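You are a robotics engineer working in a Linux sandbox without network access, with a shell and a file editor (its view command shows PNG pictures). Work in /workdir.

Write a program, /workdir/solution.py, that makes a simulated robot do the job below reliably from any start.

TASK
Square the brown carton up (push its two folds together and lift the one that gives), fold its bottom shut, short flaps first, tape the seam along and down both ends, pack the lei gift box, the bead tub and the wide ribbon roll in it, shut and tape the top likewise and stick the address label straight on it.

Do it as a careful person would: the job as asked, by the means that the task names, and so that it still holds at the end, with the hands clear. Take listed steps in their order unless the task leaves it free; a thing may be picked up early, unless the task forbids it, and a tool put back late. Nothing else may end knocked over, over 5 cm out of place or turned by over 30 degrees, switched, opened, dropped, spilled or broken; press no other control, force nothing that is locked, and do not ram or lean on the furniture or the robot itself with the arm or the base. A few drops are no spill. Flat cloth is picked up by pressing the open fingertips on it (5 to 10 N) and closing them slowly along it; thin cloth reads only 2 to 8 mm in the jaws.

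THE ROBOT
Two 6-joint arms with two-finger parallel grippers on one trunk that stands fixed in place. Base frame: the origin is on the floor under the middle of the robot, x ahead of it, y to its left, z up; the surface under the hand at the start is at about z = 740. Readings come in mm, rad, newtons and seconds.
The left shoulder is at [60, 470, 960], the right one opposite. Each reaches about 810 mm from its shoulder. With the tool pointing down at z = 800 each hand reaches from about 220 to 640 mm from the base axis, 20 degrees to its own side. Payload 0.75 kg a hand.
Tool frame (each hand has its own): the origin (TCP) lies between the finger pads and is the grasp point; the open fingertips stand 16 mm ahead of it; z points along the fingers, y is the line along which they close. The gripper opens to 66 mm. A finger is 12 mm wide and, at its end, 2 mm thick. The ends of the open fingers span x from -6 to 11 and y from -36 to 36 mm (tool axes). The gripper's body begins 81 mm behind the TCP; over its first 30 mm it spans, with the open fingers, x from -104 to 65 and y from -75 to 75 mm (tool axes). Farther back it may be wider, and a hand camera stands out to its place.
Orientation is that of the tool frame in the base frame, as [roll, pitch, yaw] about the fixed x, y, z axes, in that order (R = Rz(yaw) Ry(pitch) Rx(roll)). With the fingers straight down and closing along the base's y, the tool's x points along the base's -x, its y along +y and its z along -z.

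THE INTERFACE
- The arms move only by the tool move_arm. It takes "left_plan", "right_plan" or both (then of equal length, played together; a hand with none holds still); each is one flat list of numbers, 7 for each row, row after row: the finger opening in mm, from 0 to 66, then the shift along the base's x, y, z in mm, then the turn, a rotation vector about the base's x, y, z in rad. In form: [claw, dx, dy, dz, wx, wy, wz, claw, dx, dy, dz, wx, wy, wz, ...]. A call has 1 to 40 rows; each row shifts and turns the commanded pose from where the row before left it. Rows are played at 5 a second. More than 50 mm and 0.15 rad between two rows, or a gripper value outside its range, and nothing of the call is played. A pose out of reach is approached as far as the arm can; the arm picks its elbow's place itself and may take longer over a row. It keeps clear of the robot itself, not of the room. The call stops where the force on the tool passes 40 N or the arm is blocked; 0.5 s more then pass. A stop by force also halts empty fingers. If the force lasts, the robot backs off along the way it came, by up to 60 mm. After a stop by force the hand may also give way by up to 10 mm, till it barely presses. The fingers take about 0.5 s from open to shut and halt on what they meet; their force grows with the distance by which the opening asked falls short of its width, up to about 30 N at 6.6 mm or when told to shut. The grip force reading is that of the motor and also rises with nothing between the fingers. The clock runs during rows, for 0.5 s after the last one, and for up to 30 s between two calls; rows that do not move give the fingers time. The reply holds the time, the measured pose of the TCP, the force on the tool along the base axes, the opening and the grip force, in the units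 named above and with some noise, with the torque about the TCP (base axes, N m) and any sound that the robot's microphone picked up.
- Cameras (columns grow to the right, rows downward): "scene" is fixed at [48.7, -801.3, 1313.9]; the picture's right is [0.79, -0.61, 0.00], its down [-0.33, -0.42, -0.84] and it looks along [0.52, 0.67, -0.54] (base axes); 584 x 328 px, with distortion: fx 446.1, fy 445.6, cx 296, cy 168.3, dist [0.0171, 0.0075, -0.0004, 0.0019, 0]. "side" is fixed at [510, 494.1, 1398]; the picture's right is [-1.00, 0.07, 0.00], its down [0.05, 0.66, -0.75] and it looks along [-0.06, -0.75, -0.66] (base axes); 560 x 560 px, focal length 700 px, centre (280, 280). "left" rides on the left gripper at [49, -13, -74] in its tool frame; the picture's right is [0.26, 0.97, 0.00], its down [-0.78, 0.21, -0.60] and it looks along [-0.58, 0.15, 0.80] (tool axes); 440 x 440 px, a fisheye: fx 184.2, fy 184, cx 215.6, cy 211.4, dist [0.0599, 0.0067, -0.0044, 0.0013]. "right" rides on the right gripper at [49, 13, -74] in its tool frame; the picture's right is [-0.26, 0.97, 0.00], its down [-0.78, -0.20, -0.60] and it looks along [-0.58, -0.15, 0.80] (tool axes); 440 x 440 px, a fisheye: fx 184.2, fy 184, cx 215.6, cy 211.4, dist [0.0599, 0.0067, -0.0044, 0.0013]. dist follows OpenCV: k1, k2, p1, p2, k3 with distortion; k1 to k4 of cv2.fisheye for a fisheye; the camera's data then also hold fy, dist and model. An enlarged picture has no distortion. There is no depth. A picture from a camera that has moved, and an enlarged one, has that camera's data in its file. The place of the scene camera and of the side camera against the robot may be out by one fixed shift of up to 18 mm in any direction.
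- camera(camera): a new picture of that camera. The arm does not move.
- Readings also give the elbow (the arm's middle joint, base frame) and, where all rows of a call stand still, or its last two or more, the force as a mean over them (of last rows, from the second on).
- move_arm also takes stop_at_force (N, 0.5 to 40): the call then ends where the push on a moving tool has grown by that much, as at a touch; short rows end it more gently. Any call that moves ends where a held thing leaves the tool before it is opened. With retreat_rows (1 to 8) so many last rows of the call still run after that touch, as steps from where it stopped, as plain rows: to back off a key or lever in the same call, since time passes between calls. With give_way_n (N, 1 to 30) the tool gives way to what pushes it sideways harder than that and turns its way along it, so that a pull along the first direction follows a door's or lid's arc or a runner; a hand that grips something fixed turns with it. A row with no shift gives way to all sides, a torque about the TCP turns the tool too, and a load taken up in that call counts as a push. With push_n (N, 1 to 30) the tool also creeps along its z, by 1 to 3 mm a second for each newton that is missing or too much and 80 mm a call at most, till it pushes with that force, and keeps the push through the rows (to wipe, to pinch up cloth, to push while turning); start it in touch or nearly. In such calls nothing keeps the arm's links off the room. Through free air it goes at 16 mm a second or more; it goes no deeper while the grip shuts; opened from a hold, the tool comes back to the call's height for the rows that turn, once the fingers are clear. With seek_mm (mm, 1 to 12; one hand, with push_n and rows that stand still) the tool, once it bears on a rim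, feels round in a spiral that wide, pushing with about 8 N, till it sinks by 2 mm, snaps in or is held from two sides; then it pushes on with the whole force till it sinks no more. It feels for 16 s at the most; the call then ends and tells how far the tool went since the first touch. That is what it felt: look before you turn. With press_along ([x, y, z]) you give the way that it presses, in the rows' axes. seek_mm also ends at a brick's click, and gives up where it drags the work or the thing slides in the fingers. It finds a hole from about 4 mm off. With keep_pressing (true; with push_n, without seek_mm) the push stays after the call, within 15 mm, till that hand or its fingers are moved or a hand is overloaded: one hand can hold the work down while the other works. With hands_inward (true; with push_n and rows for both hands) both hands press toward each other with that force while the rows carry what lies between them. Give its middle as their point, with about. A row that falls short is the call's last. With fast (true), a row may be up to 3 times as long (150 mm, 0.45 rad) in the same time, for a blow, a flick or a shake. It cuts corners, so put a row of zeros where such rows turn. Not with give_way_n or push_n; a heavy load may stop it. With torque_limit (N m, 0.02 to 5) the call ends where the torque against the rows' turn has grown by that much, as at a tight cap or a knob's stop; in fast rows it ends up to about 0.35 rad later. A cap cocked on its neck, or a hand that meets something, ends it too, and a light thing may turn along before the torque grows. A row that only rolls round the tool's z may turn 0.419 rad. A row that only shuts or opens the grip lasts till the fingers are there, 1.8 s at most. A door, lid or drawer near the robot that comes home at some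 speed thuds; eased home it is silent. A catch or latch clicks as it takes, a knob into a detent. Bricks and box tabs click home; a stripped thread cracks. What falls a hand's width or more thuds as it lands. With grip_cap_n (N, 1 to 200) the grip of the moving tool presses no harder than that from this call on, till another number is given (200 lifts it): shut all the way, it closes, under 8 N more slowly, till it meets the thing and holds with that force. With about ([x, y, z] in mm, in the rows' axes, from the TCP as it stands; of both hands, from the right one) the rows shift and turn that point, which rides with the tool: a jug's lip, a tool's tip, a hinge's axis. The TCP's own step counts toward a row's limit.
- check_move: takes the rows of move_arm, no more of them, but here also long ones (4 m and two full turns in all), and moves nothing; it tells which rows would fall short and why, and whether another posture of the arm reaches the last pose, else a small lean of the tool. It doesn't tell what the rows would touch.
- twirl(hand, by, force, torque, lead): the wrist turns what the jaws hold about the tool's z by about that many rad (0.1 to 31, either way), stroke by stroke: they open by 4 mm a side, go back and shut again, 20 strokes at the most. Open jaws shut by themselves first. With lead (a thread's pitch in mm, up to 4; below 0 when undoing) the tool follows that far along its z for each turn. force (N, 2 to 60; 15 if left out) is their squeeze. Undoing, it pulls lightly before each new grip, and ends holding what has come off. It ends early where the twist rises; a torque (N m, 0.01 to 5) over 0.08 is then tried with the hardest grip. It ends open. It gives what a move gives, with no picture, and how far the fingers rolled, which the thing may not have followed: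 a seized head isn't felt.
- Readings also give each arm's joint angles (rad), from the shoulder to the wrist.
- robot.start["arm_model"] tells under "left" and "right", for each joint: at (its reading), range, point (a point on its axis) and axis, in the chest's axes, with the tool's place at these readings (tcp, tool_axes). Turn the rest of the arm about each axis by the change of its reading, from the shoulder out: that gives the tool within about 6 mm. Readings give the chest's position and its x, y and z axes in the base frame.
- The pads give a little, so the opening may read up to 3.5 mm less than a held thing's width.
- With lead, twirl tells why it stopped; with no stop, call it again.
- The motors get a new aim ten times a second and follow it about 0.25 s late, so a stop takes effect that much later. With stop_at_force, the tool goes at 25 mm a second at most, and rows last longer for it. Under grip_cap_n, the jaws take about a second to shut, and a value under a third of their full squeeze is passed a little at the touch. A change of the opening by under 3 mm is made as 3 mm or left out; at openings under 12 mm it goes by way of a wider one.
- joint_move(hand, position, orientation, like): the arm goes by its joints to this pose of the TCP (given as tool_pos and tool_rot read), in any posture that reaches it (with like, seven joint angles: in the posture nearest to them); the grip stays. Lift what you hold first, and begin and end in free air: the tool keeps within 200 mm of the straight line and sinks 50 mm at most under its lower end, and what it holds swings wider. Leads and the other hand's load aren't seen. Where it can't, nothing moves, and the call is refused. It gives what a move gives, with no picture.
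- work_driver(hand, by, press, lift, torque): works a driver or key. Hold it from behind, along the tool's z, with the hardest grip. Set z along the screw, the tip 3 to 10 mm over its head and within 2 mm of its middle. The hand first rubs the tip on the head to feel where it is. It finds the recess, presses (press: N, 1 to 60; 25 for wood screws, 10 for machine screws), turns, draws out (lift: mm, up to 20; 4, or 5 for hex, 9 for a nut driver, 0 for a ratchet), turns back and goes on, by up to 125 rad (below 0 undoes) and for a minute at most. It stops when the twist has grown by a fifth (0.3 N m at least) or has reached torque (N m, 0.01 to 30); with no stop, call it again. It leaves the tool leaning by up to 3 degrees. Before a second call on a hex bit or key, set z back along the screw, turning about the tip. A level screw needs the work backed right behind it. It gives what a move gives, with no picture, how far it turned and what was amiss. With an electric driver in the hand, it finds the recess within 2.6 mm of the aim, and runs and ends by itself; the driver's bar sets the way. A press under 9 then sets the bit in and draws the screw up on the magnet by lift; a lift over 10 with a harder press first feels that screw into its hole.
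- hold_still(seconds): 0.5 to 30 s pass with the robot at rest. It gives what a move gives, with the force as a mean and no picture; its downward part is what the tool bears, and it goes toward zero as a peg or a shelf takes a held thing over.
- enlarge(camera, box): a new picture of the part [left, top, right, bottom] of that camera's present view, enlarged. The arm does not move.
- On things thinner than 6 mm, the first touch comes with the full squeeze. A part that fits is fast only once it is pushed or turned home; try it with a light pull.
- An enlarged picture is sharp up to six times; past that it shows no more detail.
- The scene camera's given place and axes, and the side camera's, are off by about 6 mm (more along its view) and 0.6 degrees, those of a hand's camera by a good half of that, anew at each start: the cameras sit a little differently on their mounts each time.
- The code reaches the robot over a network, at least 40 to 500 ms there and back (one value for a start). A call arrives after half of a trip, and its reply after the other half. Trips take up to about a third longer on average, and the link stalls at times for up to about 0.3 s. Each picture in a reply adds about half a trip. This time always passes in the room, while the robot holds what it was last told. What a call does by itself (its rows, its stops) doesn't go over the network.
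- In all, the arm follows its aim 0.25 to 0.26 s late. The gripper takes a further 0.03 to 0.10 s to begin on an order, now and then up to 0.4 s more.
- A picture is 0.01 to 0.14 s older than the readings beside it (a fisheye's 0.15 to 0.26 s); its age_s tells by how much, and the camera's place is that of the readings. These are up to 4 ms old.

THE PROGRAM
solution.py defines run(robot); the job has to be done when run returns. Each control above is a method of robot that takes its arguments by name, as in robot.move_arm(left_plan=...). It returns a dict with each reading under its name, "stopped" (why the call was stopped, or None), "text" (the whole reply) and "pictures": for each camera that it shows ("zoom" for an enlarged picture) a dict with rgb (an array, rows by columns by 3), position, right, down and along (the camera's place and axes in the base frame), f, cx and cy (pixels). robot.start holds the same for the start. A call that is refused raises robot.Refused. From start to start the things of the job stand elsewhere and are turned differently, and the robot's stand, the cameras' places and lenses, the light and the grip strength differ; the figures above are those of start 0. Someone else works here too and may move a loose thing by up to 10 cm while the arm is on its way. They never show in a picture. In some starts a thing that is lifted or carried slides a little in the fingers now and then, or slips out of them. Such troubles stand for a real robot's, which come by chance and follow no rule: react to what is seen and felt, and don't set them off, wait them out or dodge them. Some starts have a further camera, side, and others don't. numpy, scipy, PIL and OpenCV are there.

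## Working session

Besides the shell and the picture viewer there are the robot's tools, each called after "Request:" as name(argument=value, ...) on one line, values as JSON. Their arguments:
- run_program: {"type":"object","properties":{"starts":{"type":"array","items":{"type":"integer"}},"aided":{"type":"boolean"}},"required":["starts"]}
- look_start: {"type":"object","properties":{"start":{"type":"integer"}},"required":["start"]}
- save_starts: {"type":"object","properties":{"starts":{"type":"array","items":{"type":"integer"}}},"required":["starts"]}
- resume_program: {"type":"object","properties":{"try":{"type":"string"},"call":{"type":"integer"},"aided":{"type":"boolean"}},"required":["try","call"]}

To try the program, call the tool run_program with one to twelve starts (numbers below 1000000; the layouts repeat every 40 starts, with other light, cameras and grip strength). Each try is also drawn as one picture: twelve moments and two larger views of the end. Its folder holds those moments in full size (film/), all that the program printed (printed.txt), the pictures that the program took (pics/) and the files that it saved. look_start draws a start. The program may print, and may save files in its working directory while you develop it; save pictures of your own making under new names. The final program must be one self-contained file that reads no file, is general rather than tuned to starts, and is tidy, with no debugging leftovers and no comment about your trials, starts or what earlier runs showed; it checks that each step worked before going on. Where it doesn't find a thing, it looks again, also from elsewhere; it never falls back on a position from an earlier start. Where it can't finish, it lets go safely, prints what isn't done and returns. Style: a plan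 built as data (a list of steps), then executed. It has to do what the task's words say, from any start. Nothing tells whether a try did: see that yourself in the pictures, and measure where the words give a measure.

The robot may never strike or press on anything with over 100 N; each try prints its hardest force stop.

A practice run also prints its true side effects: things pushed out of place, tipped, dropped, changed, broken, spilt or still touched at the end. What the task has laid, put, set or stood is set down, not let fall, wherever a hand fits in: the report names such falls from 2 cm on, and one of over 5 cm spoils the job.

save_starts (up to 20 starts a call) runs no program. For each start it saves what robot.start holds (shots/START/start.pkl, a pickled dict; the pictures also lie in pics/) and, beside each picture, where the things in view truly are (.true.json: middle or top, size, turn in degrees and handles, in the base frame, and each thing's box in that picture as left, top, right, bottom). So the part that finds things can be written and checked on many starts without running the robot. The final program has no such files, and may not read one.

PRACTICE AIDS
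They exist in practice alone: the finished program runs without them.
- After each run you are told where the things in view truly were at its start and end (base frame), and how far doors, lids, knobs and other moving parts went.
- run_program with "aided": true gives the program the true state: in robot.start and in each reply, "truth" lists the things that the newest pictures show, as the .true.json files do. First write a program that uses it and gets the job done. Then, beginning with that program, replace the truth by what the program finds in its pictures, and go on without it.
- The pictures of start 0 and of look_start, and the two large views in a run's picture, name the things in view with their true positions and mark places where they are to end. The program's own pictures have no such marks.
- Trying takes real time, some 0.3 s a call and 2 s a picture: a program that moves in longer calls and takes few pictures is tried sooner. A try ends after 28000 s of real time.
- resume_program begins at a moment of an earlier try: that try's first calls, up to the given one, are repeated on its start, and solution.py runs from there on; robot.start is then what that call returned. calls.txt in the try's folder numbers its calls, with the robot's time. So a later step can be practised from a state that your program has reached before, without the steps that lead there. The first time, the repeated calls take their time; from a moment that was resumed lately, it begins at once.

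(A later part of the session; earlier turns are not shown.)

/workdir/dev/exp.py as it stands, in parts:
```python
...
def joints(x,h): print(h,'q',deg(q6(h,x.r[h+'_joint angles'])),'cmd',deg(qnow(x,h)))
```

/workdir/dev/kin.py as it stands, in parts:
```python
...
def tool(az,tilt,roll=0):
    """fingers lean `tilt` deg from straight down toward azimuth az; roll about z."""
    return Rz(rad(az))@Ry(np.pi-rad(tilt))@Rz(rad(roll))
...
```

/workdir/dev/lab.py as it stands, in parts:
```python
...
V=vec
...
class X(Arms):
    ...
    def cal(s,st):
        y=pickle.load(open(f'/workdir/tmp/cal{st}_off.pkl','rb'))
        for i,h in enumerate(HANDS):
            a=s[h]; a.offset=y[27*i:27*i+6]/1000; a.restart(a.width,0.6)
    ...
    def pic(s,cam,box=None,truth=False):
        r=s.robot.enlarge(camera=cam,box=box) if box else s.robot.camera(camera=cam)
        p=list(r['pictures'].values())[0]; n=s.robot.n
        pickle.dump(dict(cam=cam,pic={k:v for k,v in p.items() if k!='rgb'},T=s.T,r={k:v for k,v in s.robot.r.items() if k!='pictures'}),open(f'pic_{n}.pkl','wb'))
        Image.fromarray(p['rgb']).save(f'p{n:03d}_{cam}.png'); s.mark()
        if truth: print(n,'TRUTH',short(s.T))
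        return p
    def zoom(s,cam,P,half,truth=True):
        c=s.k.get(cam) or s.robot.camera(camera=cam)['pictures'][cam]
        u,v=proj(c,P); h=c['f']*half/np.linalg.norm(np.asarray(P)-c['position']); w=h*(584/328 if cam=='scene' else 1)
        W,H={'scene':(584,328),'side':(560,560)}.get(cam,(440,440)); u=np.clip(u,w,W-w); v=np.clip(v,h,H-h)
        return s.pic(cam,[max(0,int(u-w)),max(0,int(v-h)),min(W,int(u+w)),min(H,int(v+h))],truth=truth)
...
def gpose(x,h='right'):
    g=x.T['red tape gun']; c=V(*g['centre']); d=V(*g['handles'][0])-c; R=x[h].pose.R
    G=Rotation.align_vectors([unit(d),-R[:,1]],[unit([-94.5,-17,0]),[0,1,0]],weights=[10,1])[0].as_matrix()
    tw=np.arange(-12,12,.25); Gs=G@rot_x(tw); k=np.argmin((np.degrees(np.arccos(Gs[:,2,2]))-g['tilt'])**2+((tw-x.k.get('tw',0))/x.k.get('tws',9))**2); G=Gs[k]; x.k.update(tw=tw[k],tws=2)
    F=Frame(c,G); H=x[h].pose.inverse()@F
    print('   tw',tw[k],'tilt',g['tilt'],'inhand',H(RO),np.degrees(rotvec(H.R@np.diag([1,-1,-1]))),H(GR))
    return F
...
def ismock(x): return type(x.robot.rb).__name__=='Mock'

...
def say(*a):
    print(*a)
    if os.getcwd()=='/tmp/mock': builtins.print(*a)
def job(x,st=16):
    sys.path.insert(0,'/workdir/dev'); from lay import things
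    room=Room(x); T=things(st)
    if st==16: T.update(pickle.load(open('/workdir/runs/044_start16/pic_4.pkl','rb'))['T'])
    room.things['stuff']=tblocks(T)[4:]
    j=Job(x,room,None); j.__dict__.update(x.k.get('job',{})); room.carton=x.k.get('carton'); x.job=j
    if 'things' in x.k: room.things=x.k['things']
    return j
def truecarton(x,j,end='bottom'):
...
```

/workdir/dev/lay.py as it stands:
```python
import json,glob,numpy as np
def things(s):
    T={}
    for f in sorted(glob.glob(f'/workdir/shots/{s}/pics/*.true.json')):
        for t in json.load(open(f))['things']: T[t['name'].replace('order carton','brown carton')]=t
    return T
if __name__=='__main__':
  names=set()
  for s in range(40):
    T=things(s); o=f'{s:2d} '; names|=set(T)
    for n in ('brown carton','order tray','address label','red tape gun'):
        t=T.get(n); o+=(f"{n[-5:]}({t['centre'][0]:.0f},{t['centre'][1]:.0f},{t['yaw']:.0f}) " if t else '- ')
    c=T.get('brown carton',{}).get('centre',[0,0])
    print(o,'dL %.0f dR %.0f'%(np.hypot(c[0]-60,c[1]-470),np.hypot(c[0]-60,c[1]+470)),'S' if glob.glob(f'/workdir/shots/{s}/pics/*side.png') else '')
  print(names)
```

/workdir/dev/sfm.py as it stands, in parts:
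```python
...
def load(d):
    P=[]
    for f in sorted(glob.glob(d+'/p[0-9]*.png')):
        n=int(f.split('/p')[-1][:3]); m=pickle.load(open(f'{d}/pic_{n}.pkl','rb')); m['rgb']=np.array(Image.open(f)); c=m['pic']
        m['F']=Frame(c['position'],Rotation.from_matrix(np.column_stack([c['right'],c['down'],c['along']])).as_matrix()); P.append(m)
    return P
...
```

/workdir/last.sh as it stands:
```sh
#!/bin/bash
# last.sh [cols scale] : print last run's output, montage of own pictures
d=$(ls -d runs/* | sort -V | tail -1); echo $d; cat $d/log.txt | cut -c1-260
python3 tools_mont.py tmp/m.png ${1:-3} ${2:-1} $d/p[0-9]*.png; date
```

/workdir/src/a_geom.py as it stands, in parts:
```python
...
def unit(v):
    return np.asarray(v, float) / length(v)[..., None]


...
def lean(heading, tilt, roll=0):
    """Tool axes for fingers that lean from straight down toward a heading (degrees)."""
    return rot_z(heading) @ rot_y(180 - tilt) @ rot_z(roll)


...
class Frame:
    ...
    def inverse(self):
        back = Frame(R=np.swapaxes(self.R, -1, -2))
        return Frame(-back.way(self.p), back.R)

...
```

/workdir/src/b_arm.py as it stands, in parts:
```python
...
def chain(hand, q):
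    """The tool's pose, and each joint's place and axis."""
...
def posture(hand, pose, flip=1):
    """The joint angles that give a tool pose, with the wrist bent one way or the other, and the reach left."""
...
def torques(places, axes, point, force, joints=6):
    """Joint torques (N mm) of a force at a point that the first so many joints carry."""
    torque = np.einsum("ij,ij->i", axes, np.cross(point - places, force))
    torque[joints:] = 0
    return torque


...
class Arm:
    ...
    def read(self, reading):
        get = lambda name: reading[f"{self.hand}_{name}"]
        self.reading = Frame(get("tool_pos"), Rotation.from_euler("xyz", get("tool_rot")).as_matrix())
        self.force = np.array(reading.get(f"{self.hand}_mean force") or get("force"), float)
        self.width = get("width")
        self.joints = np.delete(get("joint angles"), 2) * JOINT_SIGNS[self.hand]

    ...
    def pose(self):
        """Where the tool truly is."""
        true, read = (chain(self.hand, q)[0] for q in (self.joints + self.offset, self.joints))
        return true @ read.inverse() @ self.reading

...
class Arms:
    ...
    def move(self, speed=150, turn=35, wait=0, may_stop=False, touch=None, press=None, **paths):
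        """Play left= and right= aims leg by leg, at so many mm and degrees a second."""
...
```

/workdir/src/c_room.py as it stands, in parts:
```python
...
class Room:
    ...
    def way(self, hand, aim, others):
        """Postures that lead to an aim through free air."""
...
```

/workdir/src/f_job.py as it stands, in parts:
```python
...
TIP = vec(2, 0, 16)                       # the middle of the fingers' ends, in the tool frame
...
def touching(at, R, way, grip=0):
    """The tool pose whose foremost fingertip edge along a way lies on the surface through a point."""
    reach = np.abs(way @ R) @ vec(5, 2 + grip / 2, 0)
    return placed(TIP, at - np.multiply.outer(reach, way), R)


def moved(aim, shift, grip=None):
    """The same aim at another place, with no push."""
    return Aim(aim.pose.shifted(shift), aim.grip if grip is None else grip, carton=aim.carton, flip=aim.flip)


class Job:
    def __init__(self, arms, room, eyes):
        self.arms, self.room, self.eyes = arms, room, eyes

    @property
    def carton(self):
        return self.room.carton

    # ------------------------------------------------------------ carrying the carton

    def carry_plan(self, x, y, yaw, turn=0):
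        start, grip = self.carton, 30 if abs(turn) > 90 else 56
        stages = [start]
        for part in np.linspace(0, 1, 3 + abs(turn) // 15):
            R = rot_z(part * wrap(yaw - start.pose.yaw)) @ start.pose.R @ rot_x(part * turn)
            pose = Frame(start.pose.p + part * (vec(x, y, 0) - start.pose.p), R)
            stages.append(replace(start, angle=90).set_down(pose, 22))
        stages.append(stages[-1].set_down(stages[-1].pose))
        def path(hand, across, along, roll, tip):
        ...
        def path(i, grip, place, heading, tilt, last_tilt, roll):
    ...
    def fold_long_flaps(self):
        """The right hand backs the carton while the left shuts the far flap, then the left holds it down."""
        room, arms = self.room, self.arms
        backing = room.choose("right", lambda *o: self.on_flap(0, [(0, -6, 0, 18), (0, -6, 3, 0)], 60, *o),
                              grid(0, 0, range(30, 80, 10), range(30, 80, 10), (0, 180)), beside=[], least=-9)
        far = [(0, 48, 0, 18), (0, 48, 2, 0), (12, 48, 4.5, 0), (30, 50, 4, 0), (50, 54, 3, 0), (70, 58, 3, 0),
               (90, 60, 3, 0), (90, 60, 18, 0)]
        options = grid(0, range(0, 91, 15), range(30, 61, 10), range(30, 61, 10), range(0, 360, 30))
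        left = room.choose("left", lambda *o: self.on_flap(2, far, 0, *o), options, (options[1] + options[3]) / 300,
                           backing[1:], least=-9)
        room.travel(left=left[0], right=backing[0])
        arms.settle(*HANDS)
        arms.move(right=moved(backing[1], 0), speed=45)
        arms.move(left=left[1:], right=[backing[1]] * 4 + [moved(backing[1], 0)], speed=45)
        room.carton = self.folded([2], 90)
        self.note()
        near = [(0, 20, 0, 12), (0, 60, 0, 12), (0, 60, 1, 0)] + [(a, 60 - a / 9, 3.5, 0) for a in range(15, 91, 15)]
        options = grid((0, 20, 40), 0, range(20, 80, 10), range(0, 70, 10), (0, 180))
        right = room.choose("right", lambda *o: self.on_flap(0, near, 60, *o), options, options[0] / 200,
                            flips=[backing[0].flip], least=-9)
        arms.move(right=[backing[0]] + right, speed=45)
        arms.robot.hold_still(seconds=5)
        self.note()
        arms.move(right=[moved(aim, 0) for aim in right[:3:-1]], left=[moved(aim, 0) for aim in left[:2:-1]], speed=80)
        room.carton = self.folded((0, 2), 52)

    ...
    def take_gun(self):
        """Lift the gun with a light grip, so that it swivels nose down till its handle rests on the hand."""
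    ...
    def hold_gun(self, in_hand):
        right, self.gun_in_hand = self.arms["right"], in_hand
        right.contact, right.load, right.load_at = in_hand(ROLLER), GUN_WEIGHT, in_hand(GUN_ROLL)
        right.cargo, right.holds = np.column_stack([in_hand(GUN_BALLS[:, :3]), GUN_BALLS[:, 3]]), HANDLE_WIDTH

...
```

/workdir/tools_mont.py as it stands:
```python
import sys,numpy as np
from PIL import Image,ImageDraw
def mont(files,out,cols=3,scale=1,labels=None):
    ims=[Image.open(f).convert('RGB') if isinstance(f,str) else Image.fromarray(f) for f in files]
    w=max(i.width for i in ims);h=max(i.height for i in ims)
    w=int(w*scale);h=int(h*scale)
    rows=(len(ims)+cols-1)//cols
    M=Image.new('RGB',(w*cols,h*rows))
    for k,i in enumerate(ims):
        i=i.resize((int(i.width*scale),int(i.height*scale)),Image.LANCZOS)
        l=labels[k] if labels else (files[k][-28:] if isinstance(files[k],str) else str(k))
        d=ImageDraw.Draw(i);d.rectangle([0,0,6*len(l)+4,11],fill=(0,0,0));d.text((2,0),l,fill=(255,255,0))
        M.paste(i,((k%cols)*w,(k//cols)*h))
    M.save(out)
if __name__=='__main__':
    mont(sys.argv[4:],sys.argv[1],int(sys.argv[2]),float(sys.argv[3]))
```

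```bash
cd /workdir; python3 dev/top.py 16 11 39 6 0 37; python3 dev/lay.py | cut -c1-110
```

```text
 0 arton(479,-214,-106)  tray(382,80,-5) label(539,20,-90) -  dL 802 dR 491 S
 1 -  tray(366,134,-97) label(549,123,-85) -  dL 474 dR 474 S
 2 arton(445,-125,-90)  tray(364,162,-117) label(539,120,-90) -  dL 709 dR 517 S
 3 -  tray(415,163,-97) label(605,178,-73) -  dL 474 dR 474 S
 4 arton(368,-68,-109)  tray(331,168,178) label(526,146,-77) -  dL 620 dR 506 S
 5 arton(457,-86,-90)  tray(425,181,-93) label(596,155,-74) -  dL 683 dR 552 S
 6 arton(473,-192,-89)  tray(389,75,3) label(549,78,-95) -  dL 780 dR 498 S
 7 -  tray(380,155,-3) label(551,183,-107) -  dL 474 dR 474 S
 8 arton(440,-115,-101)  tray(362,177,83) label(503,145,-89) -  dL 698 dR 520 S
 9 arton(404,-215,-110)  tray(346,115,-98) label(508,86,-72) -  dL 767 dR 428 S
10 arton(349,-134,-63)  tray(340,190,82) label(524,61,-104) -  dL 670 dR 443 S
11 arton(483,-246,-105)  tray(354,49,98) label(528,13,-60) -  dL 832 dR 479 S
12 arton(455,-181,-99) - label(634,91,-86) -  dL 761 dR 489 S
13 arton(448,-236,-68)  tray(413,114,92) label(562,-22,-98) -  dL 806 dR 453 S
14 arton(399,-140,-97)  tray(396,114,-177) label(584,51,-98) -  dL 698 dR 473 S
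15 arton(503,-167,-112)  tray(416,149,-88) label(589,95,-80) -  dL 776 dR 537 S
16 arton(479,-87,-92)  tray(455,199,-99) label(626,151,-99) -  dL 697 dR 568 S
17 arton(445,-125,-90) - label(539,120,-90) -  dL 709 dR 517 S
18 arton(451,-68,-71)  tray(385,287,114) label(572,158,-72) -  dL 665 dR 561 S
19 arton(438,-157,-106)  tray(366,120,-105) label(546,106,-53) -  dL 732 dR 491 S
20 arton(377,-53,-80)  tray(344,282,8) label(502,163,-86) -  dL 612 dR 524 S
21 arton(460,-125,-82)  tray(383,130,-28) label(570,138,-104) -  dL 717 dR 528 S
22 -  tray(383,111,-175) label(560,62,-70) -  dL 474 dR 474 S
23 arton(385,-146,-84)  tray(346,124,-93) label(514,70,-77) -  dL 696 dR 459 S
24 -  tray(359,156,70) label(569,97,-70) -  dL 474 dR 474 S
25 arton(460,-145,-130)  tray(371,135,-79) label(546,100,-88) -  dL 734 dR 515 S
26 arton(388,-34,-79)  tray(373,291,-77) label(552,188,-97) -  dL 601 dR 546 S
27 arton(371,-58,-95)  tray(330,257,169) label(531,171,-62) -  dL 613 dR 516 S
28 arton(410,-123,-89) - label(546,129,-59) -  dL 689 dR 493 S
29 arton(428,-55,-65)  tray(364,223,178) label(520,204,-83) -  dL 641 dR 555 S
30 -  tray(426,107,-168) label(611,129,-67) -  dL 474 dR 474 S
31 -  tray(352,187,77) label(555,121,-71) -  dL 474 dR 474 S
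32 arton(403,-147,-89)  tray(377,159,-106) label(555,154,-100) -  dL 706 dR 471 S
33 arton(398,-125,-65)  tray(370,173,-74) label(537,118,-89) -  dL 684 dR 483 S
34 arton(498,-142,-99)  tray(373,107,-98) label(549,131,-112) -  dL 753 dR 547 S
35 arton(391,-14,-101)  tray(374,254,71) label(554,129,-71) -  dL 586 dR 563 S
36 arton(450,-159,-124)  tray(394,215,107) label(577,149,-101) -  dL 740 dR 499 S
37 arton(450,-117,-90)  tray(375,248,89) label(535,173,-70) -  dL 705 dR 526 S
38 arton(445,-133,-71)  tray(371,207,-95) label(546,133,-70) -  dL 715 dR 512 S
39 arton(430,-216,-105)  tray(340,87,79) label(489,20,-90) -  dL 779 dR 449 S
{'brown carton back top flap', 'brown carton left bottom flap', 'wide ribbon roll', 'brown carton back wall', 
```

View /workdir/tmp/m.png

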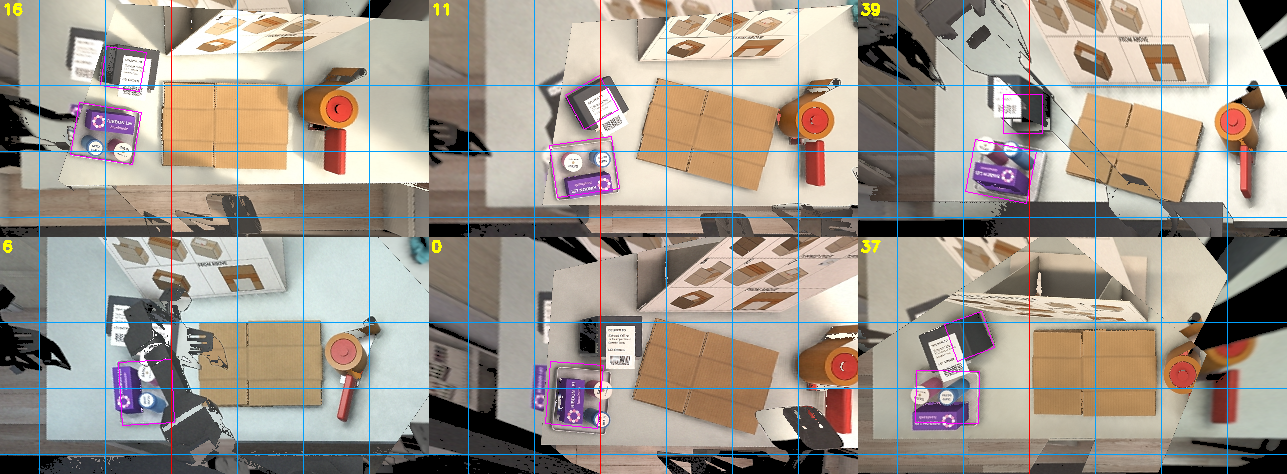

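```bash
cd /workdir; cat > solution.py <<'E'
import sys; sys.path.insert(0,'/workdir/dev')
from lab import *
@guarded
def run(robot):
    x=X(robot); x.cal(16); L=x['left']; x.quiet=True
    for tilt,roll,grip in [(0,0,66),(10,0,66),(20,0,66),(30,0,66),(40,0,66),(20,0,0),(40,0,0),(30,45,0),(15,90,0),(30,90,0),(20,160,0),(-15,0,66)]:
        R=lean(0,tilt,roll); A=lambda dy,z,f: Aim(touching(V(450,420+dy,740+z),R,-UP,grip),grip,-f*UP)
        x.move(left=A(0,30,0)); x.move(left=[A(0,0,0),A(0,0,15)],speed=40,wait=1); z=L.pose.p[2]-L.aim.pose.p[2]
        x.move(left=A(35,0,15),speed=40,wait=1); a=L.pose.p[1]-L.aim.pose.p[1]; f=L.force.copy()
        x.move(left=A(-35,0,15),speed=40,wait=1); b=L.pose.p[1]-L.aim.pose.p[1]
        say(tilt,roll,grip,'z %.1f lag %.1f %.1f'%(z,a,b),f,L.force)
        x.move(left=[A(-20,0,0),A(-20,30,0)])
E
python3 dev/mock.py 16 | tail -3
```

```text
20 160 0 z -16.7 lag 1.5 4.9 [0. 0. 0.] [0. 0. 0.]
-15 0 66 z -15.2 lag 1.6 -0.0 [0. 0. 0.] [0. 0. 0.]
mock ok
```

Request:
run_program(starts=[16], aided=true)

```text
start 16: the program ran to its end; ended at 23 s after 13 calls; force stops 1, the hardest at 40 N; side effects: none; picture: runs/083_start16/film.png
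truly, at the start (base frame, mm): brown carton middle [479.0, -87.0, 742.0], turned -92.0 degrees; lei gift box middle [495.0, 193.0, 763.0], turned -97.0 degrees; brown carton inside top [434.0, -86.0, 818.0], turned -92.0 degrees; bead tub middle [427.0, 246.0, 767.0], turned -99.0 degrees; wide ribbon roll middle [414.0, 165.0, 764.0], turned -109.0 degrees; address label middle [626.0, 151.0, 815.0], turned -99.0 degrees; order tray middle [455.0, 199.0, 746.0], turned -99.0 degrees; brown carton front bottom flap middle [390.0, -84.0, 742.0], turned to 0.0 degrees (shut 90.0, open 0.0); brown carton back bottom flap middle [386.0, -234.0, 751.0], turned to 0.0 degrees (shut 90.0, open 0.0); brown carton left bottom flap middle [395.0, -49.0, 748.0], turned to 0.0 degrees (shut 90.0, open 0.0); brown carton right bottom flap middle [388.0, -269.0, 744.0], turned to -0.0 degrees (shut 90.0, open 0.0); brown carton back wall middle [474.0, -237.0, 751.0], turned to 178.0 degrees (shut 90.0, open 0.0); brown carton left wall middle [480.0, -52.0, 748.0], turned to 2.0 degrees (shut 90.0, open 0.0); brown carton right wall middle [473.0, -272.0, 744.0], turned to 2.0 degrees (shut 90.0, open 0.0); label feeder middle [651.0, 146.0, 777.0], turned -99.0 degrees; brown carton left top flap middle [565.0, -54.0, 748.0], turned to 0.0 degrees (shut 90.0, open 0.0)
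truly, at the end (base frame, mm): brown carton middle [479.0, -87.0, 742.0], turned -92.0 degrees; lei gift box middle [495.0, 193.0, 763.0], turned -97.0 degrees; brown carton inside top [434.0, -86.0, 818.0], turned -92.0 degrees; bead tub middle [427.0, 246.0, 767.0], turned -99.0 degrees; wide ribbon roll middle [414.0, 165.0, 764.0], turned -109.0 degrees; address label middle [626.0, 151.0, 815.0], turned -99.0 degrees; order tray middle [455.0, 199.0, 746.0], turned -99.0 degrees; brown carton back bottom flap middle [386.0, -234.0, 751.0], turned to 0.0 degrees (shut 90.0, open 0.0); brown carton front bottom flap middle [390.0, -84.0, 742.0], turned to 0.0 degrees (shut 90.0, open 0.0); brown carton left bottom flap middle [395.0, -49.0, 748.0], turned to 0.0 degrees (shut 90.0, open 0.0); brown carton right bottom flap middle [388.0, -269.0, 744.0], turned to -0.0 degrees (shut 90.0, open 0.0); brown carton back wall middle [474.0, -237.0, 751.0], turned to 178.0 degrees (shut 90.0, open 0.0); brown carton left wall middle [480.0, -52.0, 748.0], turned to 2.0 degrees (shut 90.0, open 0.0); brown carton right wall middle [473.0, -272.0, 744.0], turned to 2.0 degrees (shut 90.0, open 0.0); label feeder middle [651.0, 146.0, 777.0], turned -99.0 degrees; brown carton back top flap middle [563.0, -240.0, 751.0], turned to 0.0 degrees (shut 90.0, open 0.0)
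truly, parts that move: brown carton front bottom flap turns from 90 (shut) to 0 (open) degrees: 0 at the start, 0 to 0 on the way, 0 at the end; brown carton back bottom flap turns from 90 (shut) to 0 (open) degrees: 0 at the start, 0 to 0 on the way, 0 at the end; brown carton left bottom flap turns from 90 (shut) to 0 (open) degrees: 0 at the start, 0 to 0 on the way, 0 at the end; brown carton right bottom flap turns from 90 (shut) to 0 (open) degrees: -0 at the start, -0 to -0 on the way, -0 at the end; brown carton back wall turns from 90 (shut) to 0 (open) degrees: 178 at the start, 178 to 178 on the way, 178 at the end; brown carton left wall turns from 90 (shut) to 0 (open) degrees: 2 at the start, 2 to 2 on the way, 2 at the end; brown carton right wall turns from 90 (shut) to 0 (open) degrees: 2 at the start, 2 to 2 on the way, 2 at the end; brown carton left top flap turns from 90 (shut) to 0 (open) degrees: 0 at the start, 0 to 0 on the way, 0 at the end
```

```bash
cd /workdir; cat $(ls -d runs/* | sort -V | tail -1)/log.txt
```

```text
0 0 66 z -0.1 lag -26.5 41.4 [  3.4 -10.4  10.3] [-11.2  17.9  27.4]
10 0 66 z 0.2 lag -23.6 45.3 [ 2.6 -9.7  9.4] [-14.4  20.7  30.9]
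TROUBLE a move ended early: stopped in row 1 (left hand): the force on the tool passed its limit at 40 N (the readings
12 TRUTH wl=2 wr=2 carton[479, -87, 742] y-92 t0
ENDED a move ended early: stopped in row 1 (left hand): the force on the tool passed its limit at 40 N (th
```

```bash
cd /workdir; cat > solution.py <<'E'
import sys; sys.path.insert(0,'/workdir/dev')
from lab import *
@guarded
def run(robot):
    x=X(robot); x.cal(16); L=x['left']; x.quiet=True
    for tilt,roll,grip in [(10,0,66),(20,0,66),(30,0,66),(40,0,66),(50,0,66),(20,0,0),(40,0,0),(30,45,0),(15,90,0),(30,90,0),(20,160,0),(-15,0,66)]:
        R=lean(0,tilt,roll); A=lambda dy,z,f: Aim(touching(V(480,420+dy,740+z),R,-UP,grip),grip,-f*UP)
        x.move(left=A(0,30,0)); x.move(left=[A(0,0,0),A(0,0,10)],speed=40,wait=1); z=L.pose.p[2]-L.aim.pose.p[2]; p=L.pose(TIP)
        x.move(left=A(20,0,10),speed=40,wait=1,may_stop=True); a=L.pose(TIP)-p; f=L.force.copy()
        x.move(left=A(-20,0,10),speed=40,wait=1,may_stop=True); b=L.pose(TIP)-p
        say(tilt,roll,grip,'z %.1f'%z,a,b,f,L.force)
        x.move(left=[A(0,0,10),A(0,0,0),A(0,30,0)],may_stop=True)
E
python3 dev/mock.py 16 | tail -1
```

```text
mock ok
```

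Request:
run_program(starts=[16], aided=true)

```text
start 16: the program ran to its end; ended at 31 s after 19 calls; force stops 1, the hardest at 44 N; side effects: none; picture: runs/084_start16/film.png
truly, at the start (base frame, mm): brown carton middle [479.0, -87.0, 742.0], turned -92.0 degrees; lei gift box middle [495.0, 193.0, 763.0], turned -97.0 degrees; brown carton inside top [434.0, -86.0, 818.0], turned -92.0 degrees; bead tub middle [427.0, 246.0, 767.0], turned -99.0 degrees; wide ribbon roll middle [414.0, 165.0, 764.0], turned -109.0 degrees; address label middle [626.0, 151.0, 815.0], turned -99.0 degrees; order tray middle [455.0, 199.0, 746.0], turned -99.0 degrees; brown carton front bottom flap middle [390.0, -84.0, 742.0], turned to 0.0 degrees (shut 90.0, open 0.0); brown carton back bottom flap middle [386.0, -234.0, 751.0], turned to 0.0 degrees (shut 90.0, open 0.0); brown carton left bottom flap middle [395.0, -49.0, 748.0], turned to 0.0 degrees (shut 90.0, open 0.0); brown carton right bottom flap middle [388.0, -269.0, 744.0], turned to -0.0 degrees (shut 90.0, open 0.0); brown carton back wall middle [474.0, -237.0, 751.0], turned to 178.0 degrees (shut 90.0, open 0.0); brown carton left wall middle [480.0, -52.0, 748.0], turned to 2.0 degrees (shut 90.0, open 0.0); brown carton right wall middle [473.0, -272.0, 744.0], turned to 2.0 degrees (shut 90.0, open 0.0); label feeder middle [651.0, 146.0, 777.0], turned -99.0 degrees; brown carton left top flap middle [565.0, -54.0, 748.0], turned to 0.0 degrees (shut 90.0, open 0.0)
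truly, at the end (base frame, mm): brown carton middle [479.0, -87.0, 742.0], turned -92.0 degrees; lei gift box middle [495.0, 193.0, 763.0], turned -97.0 degrees; brown carton inside top [434.0, -86.0, 818.0], turned -92.0 degrees; bead tub middle [427.0, 246.0, 767.0], turned -99.0 degrees; wide ribbon roll middle [414.0, 165.0, 764.0], turned -109.0 degrees; address label middle [626.0, 151.0, 815.0], turned -99.0 degrees; order tray middle [455.0, 199.0, 746.0], turned -99.0 degrees; brown carton front bottom flap middle [390.0, -84.0, 742.0], turned to 0.0 degrees (shut 90.0, open 0.0); brown carton back bottom flap middle [386.0, -234.0, 751.0], turned to 0.0 degrees (shut 90.0, open 0.0); brown carton left bottom flap middle [395.0, -49.0, 748.0], turned to 0.0 degrees (shut 90.0, open 0.0); brown carton right bottom flap middle [388.0, -269.0, 744.0], turned to -0.0 degrees (shut 90.0, open 0.0); brown carton back wall middle [474.0, -237.0, 751.0], turned to 178.0 degrees (shut 90.0, open 0.0); brown carton left wall middle [480.0, -52.0, 748.0], turned to 2.0 degrees (shut 90.0, open 0.0); label feeder middle [651.0, 146.0, 777.0], turned -99.0 degrees; brown carton right wall middle [473.0, -272.0, 744.0], turned to 2.0 degrees (shut 90.0, open 0.0); brown carton left top flap middle [565.0, -54.0, 748.0], turned to 0.0 degrees (shut 90.0, open 0.0)
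truly, parts that move: brown carton front bottom flap turns from 90 (shut) to 0 (open) degrees: 0 at the start, 0 to 0 on the way, 0 at the end; brown carton back bottom flap turns from 90 (shut) to 0 (open) degrees: 0 at the start, 0 to 0 on the way, 0 at the end; brown carton left bottom flap turns from 90 (shut) to 0 (open) degrees: 0 at the start, 0 to 0 on the way, 0 at the end; brown carton right bottom flap turns from 90 (shut) to 0 (open) degrees: -0 at the start, -0 to -0 on the way, -0 at the end; brown carton back wall turns from 90 (shut) to 0 (open) degrees: 178 at the start, 178 to 178 on the way, 178 at the end; brown carton left wall turns from 90 (shut) to 0 (open) degrees: 2 at the start, 2 to 2 on the way, 2 at the end; brown carton right wall turns from 90 (shut) to 0 (open) degrees: 2 at the start, 2 to 2 on the way, 2 at the end; brown carton left top flap turns from 90 (shut) to 0 (open) degrees: 0 at the start, 0 to 0 on the way, 0 at the end
```

```bash
cd /workdir; cat $(ls -d runs/* | sort -V | tail -1)/log.txt
```

```text
10 0 66 z 0.3 [-1.8  0.4 -0.3] [-3.1  0.8 -0. ] [ 4.6 -7.4  7.8] [-6.3  9.7 18.2]
20 0 66 z 0.6 [-1.4  0.2 -0.1] [-3.5  0.8 -0. ] [ 3.2 -6.7  7.7] [-11.6   9.2  24.7]
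30 0 66 z 1.0 [-1.8  0.8 -0.2] [-1.  -0.5  0.5] [ 4.7 -5.7  6.5] [0.1 0.3 0.8]
TROUBLE a move ended early: left hand out of reach, approached as far as the arm can: row 1 (row 1: the arm can't take
18 TRUTH wl=2 wr=2 carton[479, -87, 742] y-92 t0
ENDED a move ended early: left hand out of reach, approached as far as the arm can: row 1 (row 1: the arm 
```

```bash
cd /workdir; cat > solution.py <<'E'
import sys; sys.path.insert(0,'/workdir/dev')
from lab import *
@guarded
def run(robot):
    x=X(robot); x.cal(16); L=x['left']; x.quiet=True
    for tilt,roll,grip in [(10,90,0),(20,90,0),(30,90,0),(40,90,0),(40,60,0),(40,40,0),(40,20,0),(40,0,0),(50,0,66),(60,0,66),(50,20,0),(30,160,0),(40,160,0)]:
        R=lean(0,tilt,roll); A=lambda dy,z,f: Aim(touching(V(600+2*tilt,400+dy,740+z),R,-UP,grip),grip,-f*UP)
        x.move(left=A(0,30,0)); x.move(left=[A(0,0,0),A(0,0,10)],speed=40,wait=1); z=L.pose.p[2]-L.aim.pose.p[2]; p=L.pose(TIP)
        x.move(left=A(35,0,10),speed=40,wait=1,may_stop=True); a=L.pose(TIP)-p
        say(tilt,roll,grip,'z %.1f'%z,a,L.force)
        x.move(left=[A(0,0,10),A(0,0,0),A(0,30,0)],may_stop=True)
E
python3 dev/mock.py 16 | grep -v '^[0-9]'
```

```text
call 14 left {'sing'} [-8. 51. 85. 38. 11. 43.]
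call 15 left {'sing'} [-3. 49. 86. 25.  8. 59.]
call 16 left {'sing'} [-8. 44. 85. 28. 11. 53.]
call 33 left {'sing', 'jump'} [  -7.   48.   85.  105.    7. -113.]
call 34 left {'sing'} [  -7.   53.   85.  122.    7. -131.]
call 35 left {'sing'} [  -3.   51.   86.  143.    5. -149.]
mock ok
```

```bash
cd /workdir
cat > solution.py <<'E'
import sys; sys.path.insert(0,'/workdir/dev')
from lab import *
@guarded
def run(robot):
    x=X(robot,('080_start16',146)); L=x['left']; R=x['right']; x.quiet=True
    j=job(x)
    def look(*a): x.zoom('side',(370,-180,880),200); truecarton(x,j)
    def note(*a): say([x[h].pose.p-x[h].aim.pose.p for h in HANDS]); x.zoom('side',(370,-180,880),200)
    Job.look=look; Job.note=note
    truecarton(x,j)
    j.fold_long_flaps(); look()
    j.take_gun(); x.pic("right"); x.pic("scene"); ismock(x) or j.hold_gun(R.pose.inverse()@gpose(x)); x.pic('side')
E
python3 dev/mock.py 16
```

```text
choose fold_long_flaps right [ 0.  0. 30. 30.  0.] 1 [335.3  10.8  32.6   6.7] 0.0s
choose fold_long_flaps left [  0.  60.  60.  60. 150.] 1 [22.8 14.1 15.1  0. ] 0.1s
[array([-14.6,  10.4, -56. ]), array([-0.3, -0.9, -2.9])]
choose fold_long_flaps right [ 0.  0. 30. 30.  0.] 1 [274.2  12.9  36.7  17.4] 0.1s
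[array([-14.6,  10.4, -56. ]), array([-2.2, -3.9, -8.4])]
choose gun_grasp right [0.] 1 [133.6  28.6  11.8  38. ] 0.0s
mock ok
```

Request:
resume_program(try="080_start16", call=146, aided=true)

```text
start 16: the program ran to its end; ended at 468 s after 23 calls; force stops 0; side effects: order gun is still touched; picture: runs/085_start16/film.png
truly, at the start (base frame, mm): brown carton middle [479.0, -87.0, 742.0], turned -92.0 degrees; lei gift box middle [495.0, 193.0, 763.0], turned -97.0 degrees; brown carton inside top [434.0, -86.0, 818.0], turned -92.0 degrees; bead tub middle [427.0, 246.0, 767.0], turned -99.0 degrees; wide ribbon roll middle [414.0, 165.0, 764.0], turned -109.0 degrees; address label middle [626.0, 151.0, 815.0], turned -99.0 degrees; order tray middle [455.0, 199.0, 746.0], turned -99.0 degrees; brown carton front bottom flap middle [390.0, -84.0, 742.0], turned to 0.0 degrees (shut 90.0, open 0.0); brown carton back bottom flap middle [386.0, -234.0, 751.0], turned to 0.0 degrees (shut 90.0, open 0.0); brown carton left bottom flap middle [395.0, -49.0, 748.0], turned to 0.0 degrees (shut 90.0, open 0.0); brown carton right bottom flap middle [388.0, -269.0, 744.0], turned to -0.0 degrees (shut 90.0, open 0.0); brown carton back wall middle [474.0, -237.0, 751.0], turned to 178.0 degrees (shut 90.0, open 0.0); brown carton left wall middle [480.0, -52.0, 748.0], turned to 2.0 degrees (shut 90.0, open 0.0); brown carton right wall middle [473.0, -272.0, 744.0], turned to 2.0 degrees (shut 90.0, open 0.0); label feeder middle [651.0, 146.0, 777.0], turned -99.0 degrees; brown carton left top flap middle [565.0, -54.0, 748.0], turned to 0.0 degrees (shut 90.0, open 0.0)
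truly, at the end (base frame, mm): brown carton middle [269.0, -323.0, 866.0], turned -36.0 degrees; lei gift box middle [495.0, 193.0, 763.0], turned -97.0 degrees; brown carton inside top [314.0, -261.0, 911.0], turned -36.0 degrees; bead tub middle [427.0, 246.0, 767.0], turned -99.0 degrees; wide ribbon roll middle [414.0, 165.0, 764.0], turned -109.0 degrees; address label middle [626.0, 151.0, 815.0], turned -99.0 degrees; brown carton back bottom flap middle [360.0, -208.0, 955.0], turned to 11.4 degrees (shut 90.0, open 0.0); red tape gun middle [489.0, -616.0, 916.0], turned -2.0 degrees; brown carton back wall middle [365.0, -202.0, 866.0], turned to 92.6 degrees (shut 90.0, open 0.0); brown carton right bottom flap middle [378.0, -304.0, 913.0], turned to 90.1 degrees (shut 90.0, open 0.0); brown carton left bottom flap middle [256.0, -220.0, 913.0], turned to 90.0 degrees (shut 90.0, open 0.0); brown carton front bottom flap middle [287.0, -298.0, 940.0], turned to 52.4 degrees (shut 90.0, open 0.0); brown carton right wall middle [408.0, -328.0, 866.0], turned to 87.4 degrees (shut 90.0, open 0.0); brown carton left wall middle [227.0, -197.0, 866.0], turned to 87.4 degrees (shut 90.0, open 0.0); brown carton back top flap middle [365.0, -202.0, 778.0], turned to -0.5 degrees (shut 90.0, open 0.0); brown carton right top flap middle [408.0, -328.0, 782.0], turned to -0.1 degrees (shut 90.0, open 0.0)
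truly, parts that move: brown carton front bottom flap turns from 90 (shut) to 0 (open) degrees: 0 at the start, -0.2 to 90.3 on the way, 52.4 at the end; brown carton back bottom flap turns from 90 (shut) to 0 (open) degrees: 0 at the start, -1.1 to 18.2 on the way, 11.4 at the end; brown carton left bottom flap turns from 90 (shut) to 0 (open) degrees: 0 at the start, 0 to 146.9 on the way, 90 at the end; brown carton right bottom flap turns from 90 (shut) to 0 (open) degrees: -0 at the start, -0 to 146.5 on the way, 90.1 at the end; brown carton back wall turns from 90 (shut) to 0 (open) degrees: 178 at the start, 91 to 178 on the way, 92.6 at the end; brown carton left wall turns from 90 (shut) to 0 (open) degrees: 2 at the start, 2 to 89 on the way, 87.4 at the end; brown carton right wall turns from 90 (shut) to 0 (open) degrees: 2 at the start, 2 to 89 on the way, 87.4 at the end; brown carton left top flap turns from 90 (shut) to 0 (open) degrees: 0 at the start, 0 to 0 on the way, -0 at the end
```

```bash
cd /workdir; ./last.sh 3 0.6
```

```text
runs/085_start16
  carton [ 360.2 -209.9  866. ] -53.0 [-0.2, 88.8, -1.0, 89.1]
choose fold_long_flaps right [ 0.  0. 30. 30.  0.] 1 [349.9  11.1  29.6   6.7] 0.0s
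choose fold_long_flaps left [  0.  60.  60.  60. 150.] 1 [28.9 11.5 15.6  0. ] 0.2s
[array([51.4, 30.3,  6.2]), array([-1.9, -0.5, -2.2])]
153 TRUTH Bb=18.2 Bl=89 Br=88.8 Tf=3.6 wl=87.6 wr=87.6 carton[296, -262, 866] y-53 t90
choose fold_long_flaps right [ 0.  0. 30. 30.  0.] 1 [288.2  12.6  33.9  17.4] 0.1s
[array([ 15.1,  23. , -47.7]), array([0.5, 0.2, 2. ])]
156 TRUTH Bb=11.4 Bf=90.3 Bl=90.1 Br=90.2 wl=87.4 wr=87.4 carton[287, -301, 866] y-36 t90
158 TRUTH Bb=11.4 Bf=52.4 Bl=90 Br=90.1 wl=87.4 wr=87.4 carton[269, -323, 866] y-36 t90
  carton [ 314. -261.  866.] -36.0 [52.4, 90.1, 11.4, 90.0]
choose gun_grasp right [0.] 1 [133.6  28.6  11.8  38. ] 0.0s
   tw 0.0 tilt 51 inhand [124.6  33.1 149.2] [  0.1 -50.9  -0.2] [5.7 0.2 7.9]
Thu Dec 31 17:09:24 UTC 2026
```

View /workdir/tmp/m.png

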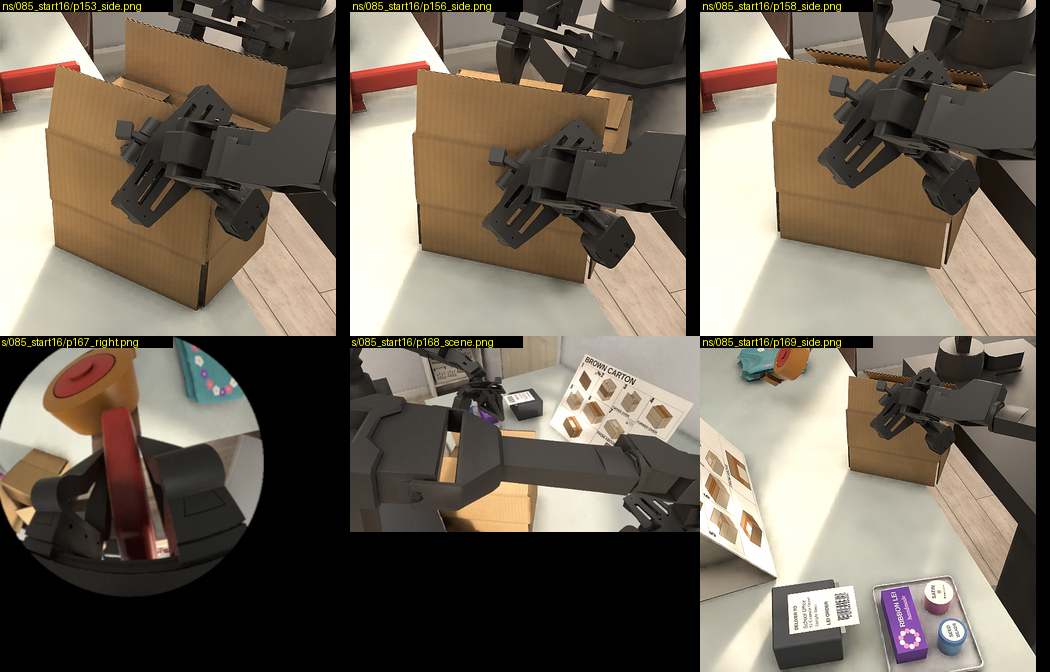

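```bash
cd /workdir
python3 - <<'E'
s=open('src/f_job.py').read()
s=s.replace('''        far = [(0, 48, 0, 18), (0, 48, 2, 0), (12, 48, 4.5, 0), (30, 50, 4, 0), (50, 54, 3, 0), (70, 58, 3, 0),
               (90, 60, 3, 0), (90, 60, 18, 0)]
''','''        far = [(0, 46, 0, 18), (0, 46, 3, 0), (15, 47, 5.5, 0), (30, 52, 6, 0), (46, 61, 5.5, 0), (70, 58, 5.5, 0),
               (90, 56, 5, 0), (90, 56, 17, 0)]
''').replace('''        arms.move(left=left[1:], right=[backing[1]] * 4 + [moved(backing[1], 0)], speed=45)
''','''        arms.move(left=left[1:5], right=backing[1], speed=45, wait=4)
        self.note()
        arms.move(left=left[5:], right=moved(backing[1], 0), speed=45)
''').replace('''        arms.move(right=[moved(aim, 0) for aim in right[:3:-1]], left=[moved(aim, 0) for aim in left[:2:-1]], speed=80)
''','''        self.let_go(left=self.carton.pose.way(0, 15, 70), right=self.carton.pose.way(0, -15, 70))
''').replace('''    # ------------------------------------------------------------ carrying the carton
''','''    def let_go(self, **shifts):
        """Ease the hands' pushes where they are, so that they drag nothing, and draw them back."""
        here = {hand: Aim(self.arms[hand].pose, self.arms[hand].aim.grip) for hand in shifts}
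        self.arms.move(**{hand: [moved(aim, 4 * unit(shifts[hand])), moved(aim, shifts[hand])]
                          for hand, aim in here.items()}, speed=80)

    # ------------------------------------------------------------ carrying the carton
''')
open('src/f_job.py','w').write(s)
E
python3 dev/mock.py 16
```

```text
choose fold_long_flaps right [ 0.  0. 30. 30.  0.] 1 [335.3  10.8  32.6   6.7] 0.0s
choose fold_long_flaps left [  0.  60.  60.  60. 150.] 1 [23.1 14.4 15.1  0. ] 0.1s
[array([-32.7, -12.6,  -5.9]), array([5.2, 4.3, 3.5])]
[array([-12.7,  10.2, -52.8]), array([-0.3, -0.9, -2.9])]
choose fold_long_flaps right [ 0.  0. 30. 30.  0.] 1 [274.2  12.9  36.7  17.4] 0.1s
[array([-12.7,  10.2, -52.8]), array([-2.2, -3.9, -8.4])]
choose gun_grasp right [0.] 1 [133.6  28.6  11.8  38. ] 0.0s
mock ok
```

Request:
resume_program(try="080_start16", call=146, aided=true)

```text
start 16: the program ran to its end; ended at 438 s after 12 calls; force stops 0; side effects: order carton back bottom is still touched; order carton front bottom is still touched; picture: runs/086_start16/film.png
truly, at the start (base frame, mm): brown carton middle [479.0, -87.0, 742.0], turned -92.0 degrees; lei gift box middle [495.0, 193.0, 763.0], turned -97.0 degrees; brown carton inside top [434.0, -86.0, 818.0], turned -92.0 degrees; bead tub middle [427.0, 246.0, 767.0], turned -99.0 degrees; wide ribbon roll middle [414.0, 165.0, 764.0], turned -109.0 degrees; address label middle [626.0, 151.0, 815.0], turned -99.0 degrees; order tray middle [455.0, 199.0, 746.0], turned -99.0 degrees; brown carton front bottom flap middle [390.0, -84.0, 742.0], turned to 0.0 degrees (shut 90.0, open 0.0); brown carton back bottom flap middle [386.0, -234.0, 751.0], turned to 0.0 degrees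 (shut 90.0, open 0.0); brown carton left bottom flap middle [395.0, -49.0, 748.0], turned to 0.0 degrees (shut 90.0, open 0.0); brown carton right bottom flap middle [388.0, -269.0, 744.0], turned to -0.0 degrees (shut 90.0, open 0.0); brown carton back wall middle [474.0, -237.0, 751.0], turned to 178.0 degrees (shut 90.0, open 0.0); brown carton left wall middle [480.0, -52.0, 748.0], turned to 2.0 degrees (shut 90.0, open 0.0); brown carton right wall middle [473.0, -272.0, 744.0], turned to 2.0 degrees (shut 90.0, open 0.0); label feeder middle [651.0, 146.0, 777.0], turned -99.0 degrees; brown carton left top flap middle [565.0, -54.0, 748.0], turned to 0.0 degrees (shut 90.0, open 0.0)
truly, at the end (base frame, mm): brown carton middle [298.0, -259.0, 866.0], turned -52.0 degrees; lei gift box middle [495.0, 193.0, 763.0], turned -97.0 degrees; brown carton inside top [359.0, -212.0, 911.0], turned -52.0 degrees; bead tub middle [427.0, 246.0, 767.0], turned -99.0 degrees; wide ribbon roll middle [414.0, 165.0, 764.0], turned -109.0 degrees; address label middle [626.0, 151.0, 815.0], turned -99.0 degrees; brown carton back bottom flap middle [391.0, -190.0, 917.0], turned to 90.3 degrees (shut 90.0, open 0.0); brown carton front bottom flap middle [329.0, -235.0, 917.0], turned to 90.3 degrees (shut 90.0, open 0.0); brown carton back wall middle [421.0, -166.0, 866.0], turned to 90.9 degrees (shut 90.0, open 0.0); brown carton left bottom flap middle [314.0, -155.0, 913.0], turned to 90.1 degrees (shut 90.0, open 0.0); brown carton right bottom flap middle [405.0, -270.0, 913.0], turned to 90.1 degrees (shut 90.0, open 0.0); brown carton left wall middle [291.0, -124.0, 866.0], turned to 89.1 degrees (shut 90.0, open 0.0); brown carton right wall middle [429.0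, -301.0, 866.0], turned to 89.1 degrees (shut 90.0, open 0.0); brown carton back top flap middle [421.0, -167.0, 778.0], turned to 1.1 degrees (shut 90.0, open 0.0); brown carton front top flap middle [299.0, -258.0, 778.0], turned to 1.0 degrees (shut 90.0, open 0.0); brown carton left top flap middle [291.0, -124.0, 781.0], turned to -0.0 degrees (shut 90.0, open 0.0)
truly, parts that move: brown carton front bottom flap turns from 90 (shut) to 0 (open) degrees: 0 at the start, -0.2 to 90.3 on the way, 90.3 at the end; brown carton back bottom flap turns from 90 (shut) to 0 (open) degrees: 0 at the start, -1 to 90.3 on the way, 90.3 at the end; brown carton left bottom flap turns from 90 (shut) to 0 (open) degrees: 0 at the start, 0 to 90.1 on the way, 90.1 at the end; brown carton right bottom flap turns from 90 (shut) to 0 (open) degrees: -0 at the start, -0 to 90.1 on the way, 90.1 at the end; brown carton back wall turns from 90 (shut) to 0 (open) degrees: 178 at the start, 90.9 to 178 on the way, 90.9 at the end; brown carton left wall turns from 90 (shut) to 0 (open) degrees: 2 at the start, 2 to 89.1 on the way, 89.1 at the end; brown carton right wall turns from 90 (shut) to 0 (open) degrees: 2 at the start, 2 to 89.1 on the way, 89.1 at the end; brown carton left top flap turns from 90 (shut) to 0 (open) degrees: 0 at the start, 0 to 0 on the way, -0 at the end
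```

```bash
cd /workdir; ./last.sh 4 0.5
```

```text
runs/086_start16
  carton [ 360.2 -209.9  866. ] -53.0 [-0.2, 88.8, -1.0, 89.1]
choose fold_long_flaps right [ 0.  0. 30. 30.  0.] 1 [349.9  11.1  29.6   6.7] 0.0s
choose fold_long_flaps left [  0.  60.  60.  50. 240.] 1 [ 8.1 21.7  9.9  3.2] 0.2s
[array([21.5, 15.3, -4.3]), array([-0. ,  2.9,  0.9])]
153 TRUTH Bb=30.3 Bl=89.1 Br=88.8 wl=87.4 wr=87.4 carton[299, -258, 866] y-52 t90
[array([10.9, 11.3, -1.4]), array([-1. ,  0.9, -0.2])]
155 TRUTH Bb=90.3 Bl=90.1 Br=90.1 Tf=2.4 wl=88.9 wr=88.9 carton[297, -260, 866] y-52 t90
choose fold_long_flaps right [ 0.  0. 30. 30.  0.] 1 [288.2  12.6  33.9  17.4] 0.1s
[array([12.1, 12.4, -1.4]), array([-1.7,  3.1,  3.1])]
158 TRUTH Bb=90.3 Bf=90.3 Bl=90.1 Br=90.1 wl=89.1 wr=89.1 carton[298, -259, 866] y-52 t90
ENDED a place is out of the left arm's reach
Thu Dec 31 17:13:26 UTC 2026
```

```bash
cd /workdir; cat > tmp/t3.py <<'E'
import sys,glob; sys.path.insert(0,'/workdir/dev')
from lab import *
import builtins; P=builtins.print
D={h:[] for h in HANDS}
for f in sorted(glob.glob('runs/0[5-8]*_start16/st_*.pkl')):
    try: d=pickle.load(open(f,'rb'))
    except Exception: continue
    for h in HANDS:
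        a=d['arm'][h]; r=d['r']
        qc=posture(h,a.command,np.sign(a.joints[4]))[0]; tool,pl,ax=chain(h,a.joints)
        qm=posture(h,a.reading,np.sign(a.joints[4]))[0]
        t=-(torques(pl,ax,tool.p,a.force)/1000+ax@np.array(r[h+'_torque']))
        D[h].append(np.r_[(qc-qm)*1000,t])
for h in HANDS:
    A=np.unique(np.round(D[h],2),axis=0)
    for j in (0,3,4,5):
        e=[-300,-100,-70,-50,-35,-20,-10,-5,-2,2,5,10,20,35,50,70,100,300]; o=''
        for a,b in zip(e,e[1:]):
            m=(A[:,j]>a)&(A[:,j]<=b)
            if m.sum()>1: o+=' %.0f:%.2f(%d)'%(A[m,j].mean(),A[m,6+j].mean(),m.sum())
        P(h,j,o)
E
python3 tmp/t3.py
```

```text
left 0  -84:-5.83(4) -62:-4.42(3) -43:-3.28(3) -29:-2.07(8) -13:-0.68(18) -8:-0.12(60) -3:0.02(31) -0:-0.29(50) 4:0.10(2) 11:1.02(2) 29:2.09(3)
left 3  -22:-1.74(11) -15:-0.86(27) -7:-0.10(24) -4:-0.17(8) 0:0.00(13) 3:0.06(10) 8:0.29(10) 17:1.73(13) 25:2.50(20) 39:2.49(50)
left 4  -22:-2.26(5) -14:-1.82(35) -8:-0.54(22) -3:-0.87(25) -0:-0.43(26) 4:0.75(19) 7:1.14(39) 16:1.14(6) 24:2.39(10)
left 5  -38:-0.42(2) -24:-0.22(18) -14:-0.10(38) -7:-0.06(51) -3:-0.04(15) 0:-0.00(31) 4:0.01(10) 8:-0.01(11) 16:0.08(6) 26:0.17(3) 57:0.34(2)
right 0  -26:-2.09(10) -15:-1.32(2) -7:-0.93(9) -4:0.34(13) 0:0.00(31) 3:-0.16(29) 8:0.14(39) 14:0.32(27) 26:1.33(20) 44:2.59(4) 57:3.55(3)
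right 3  -116:0.23(4) -59:-0.05(4) -41:-0.25(2) -26:-0.62(39) -15:-0.56(34) -8:-0.05(11) -4:-0.50(13) 0:0.23(17) 3:0.12(12) 7:0.20(21) 13:0.20(21) 23:0.65(2) 39:0.77(4) 51:0.91(2)
right 4  -86:-0.23(5) -62:-0.07(9) -43:0.71(12) -27:-0.09(21) -14:-0.28(48) -8:-0.27(29) -4:0.02(21) -0:0.06(28) 3:0.18(6) 7:-0.63(6) 23:-1.91(2)
right 5  -59:-0.29(8) -41:-0.14(3) -24:-0.17(7) -14:-0.06(36) -8:-0.04(26) -3:0.00(13) 0:-0.04(19) 4:-0.10(7) 8:-0.11(11) 13:-0.06(14) 27:-0.02(15) 42:0.12(8) 59:0.24(8) 81:0.23(4) 146:0.57(6)
```

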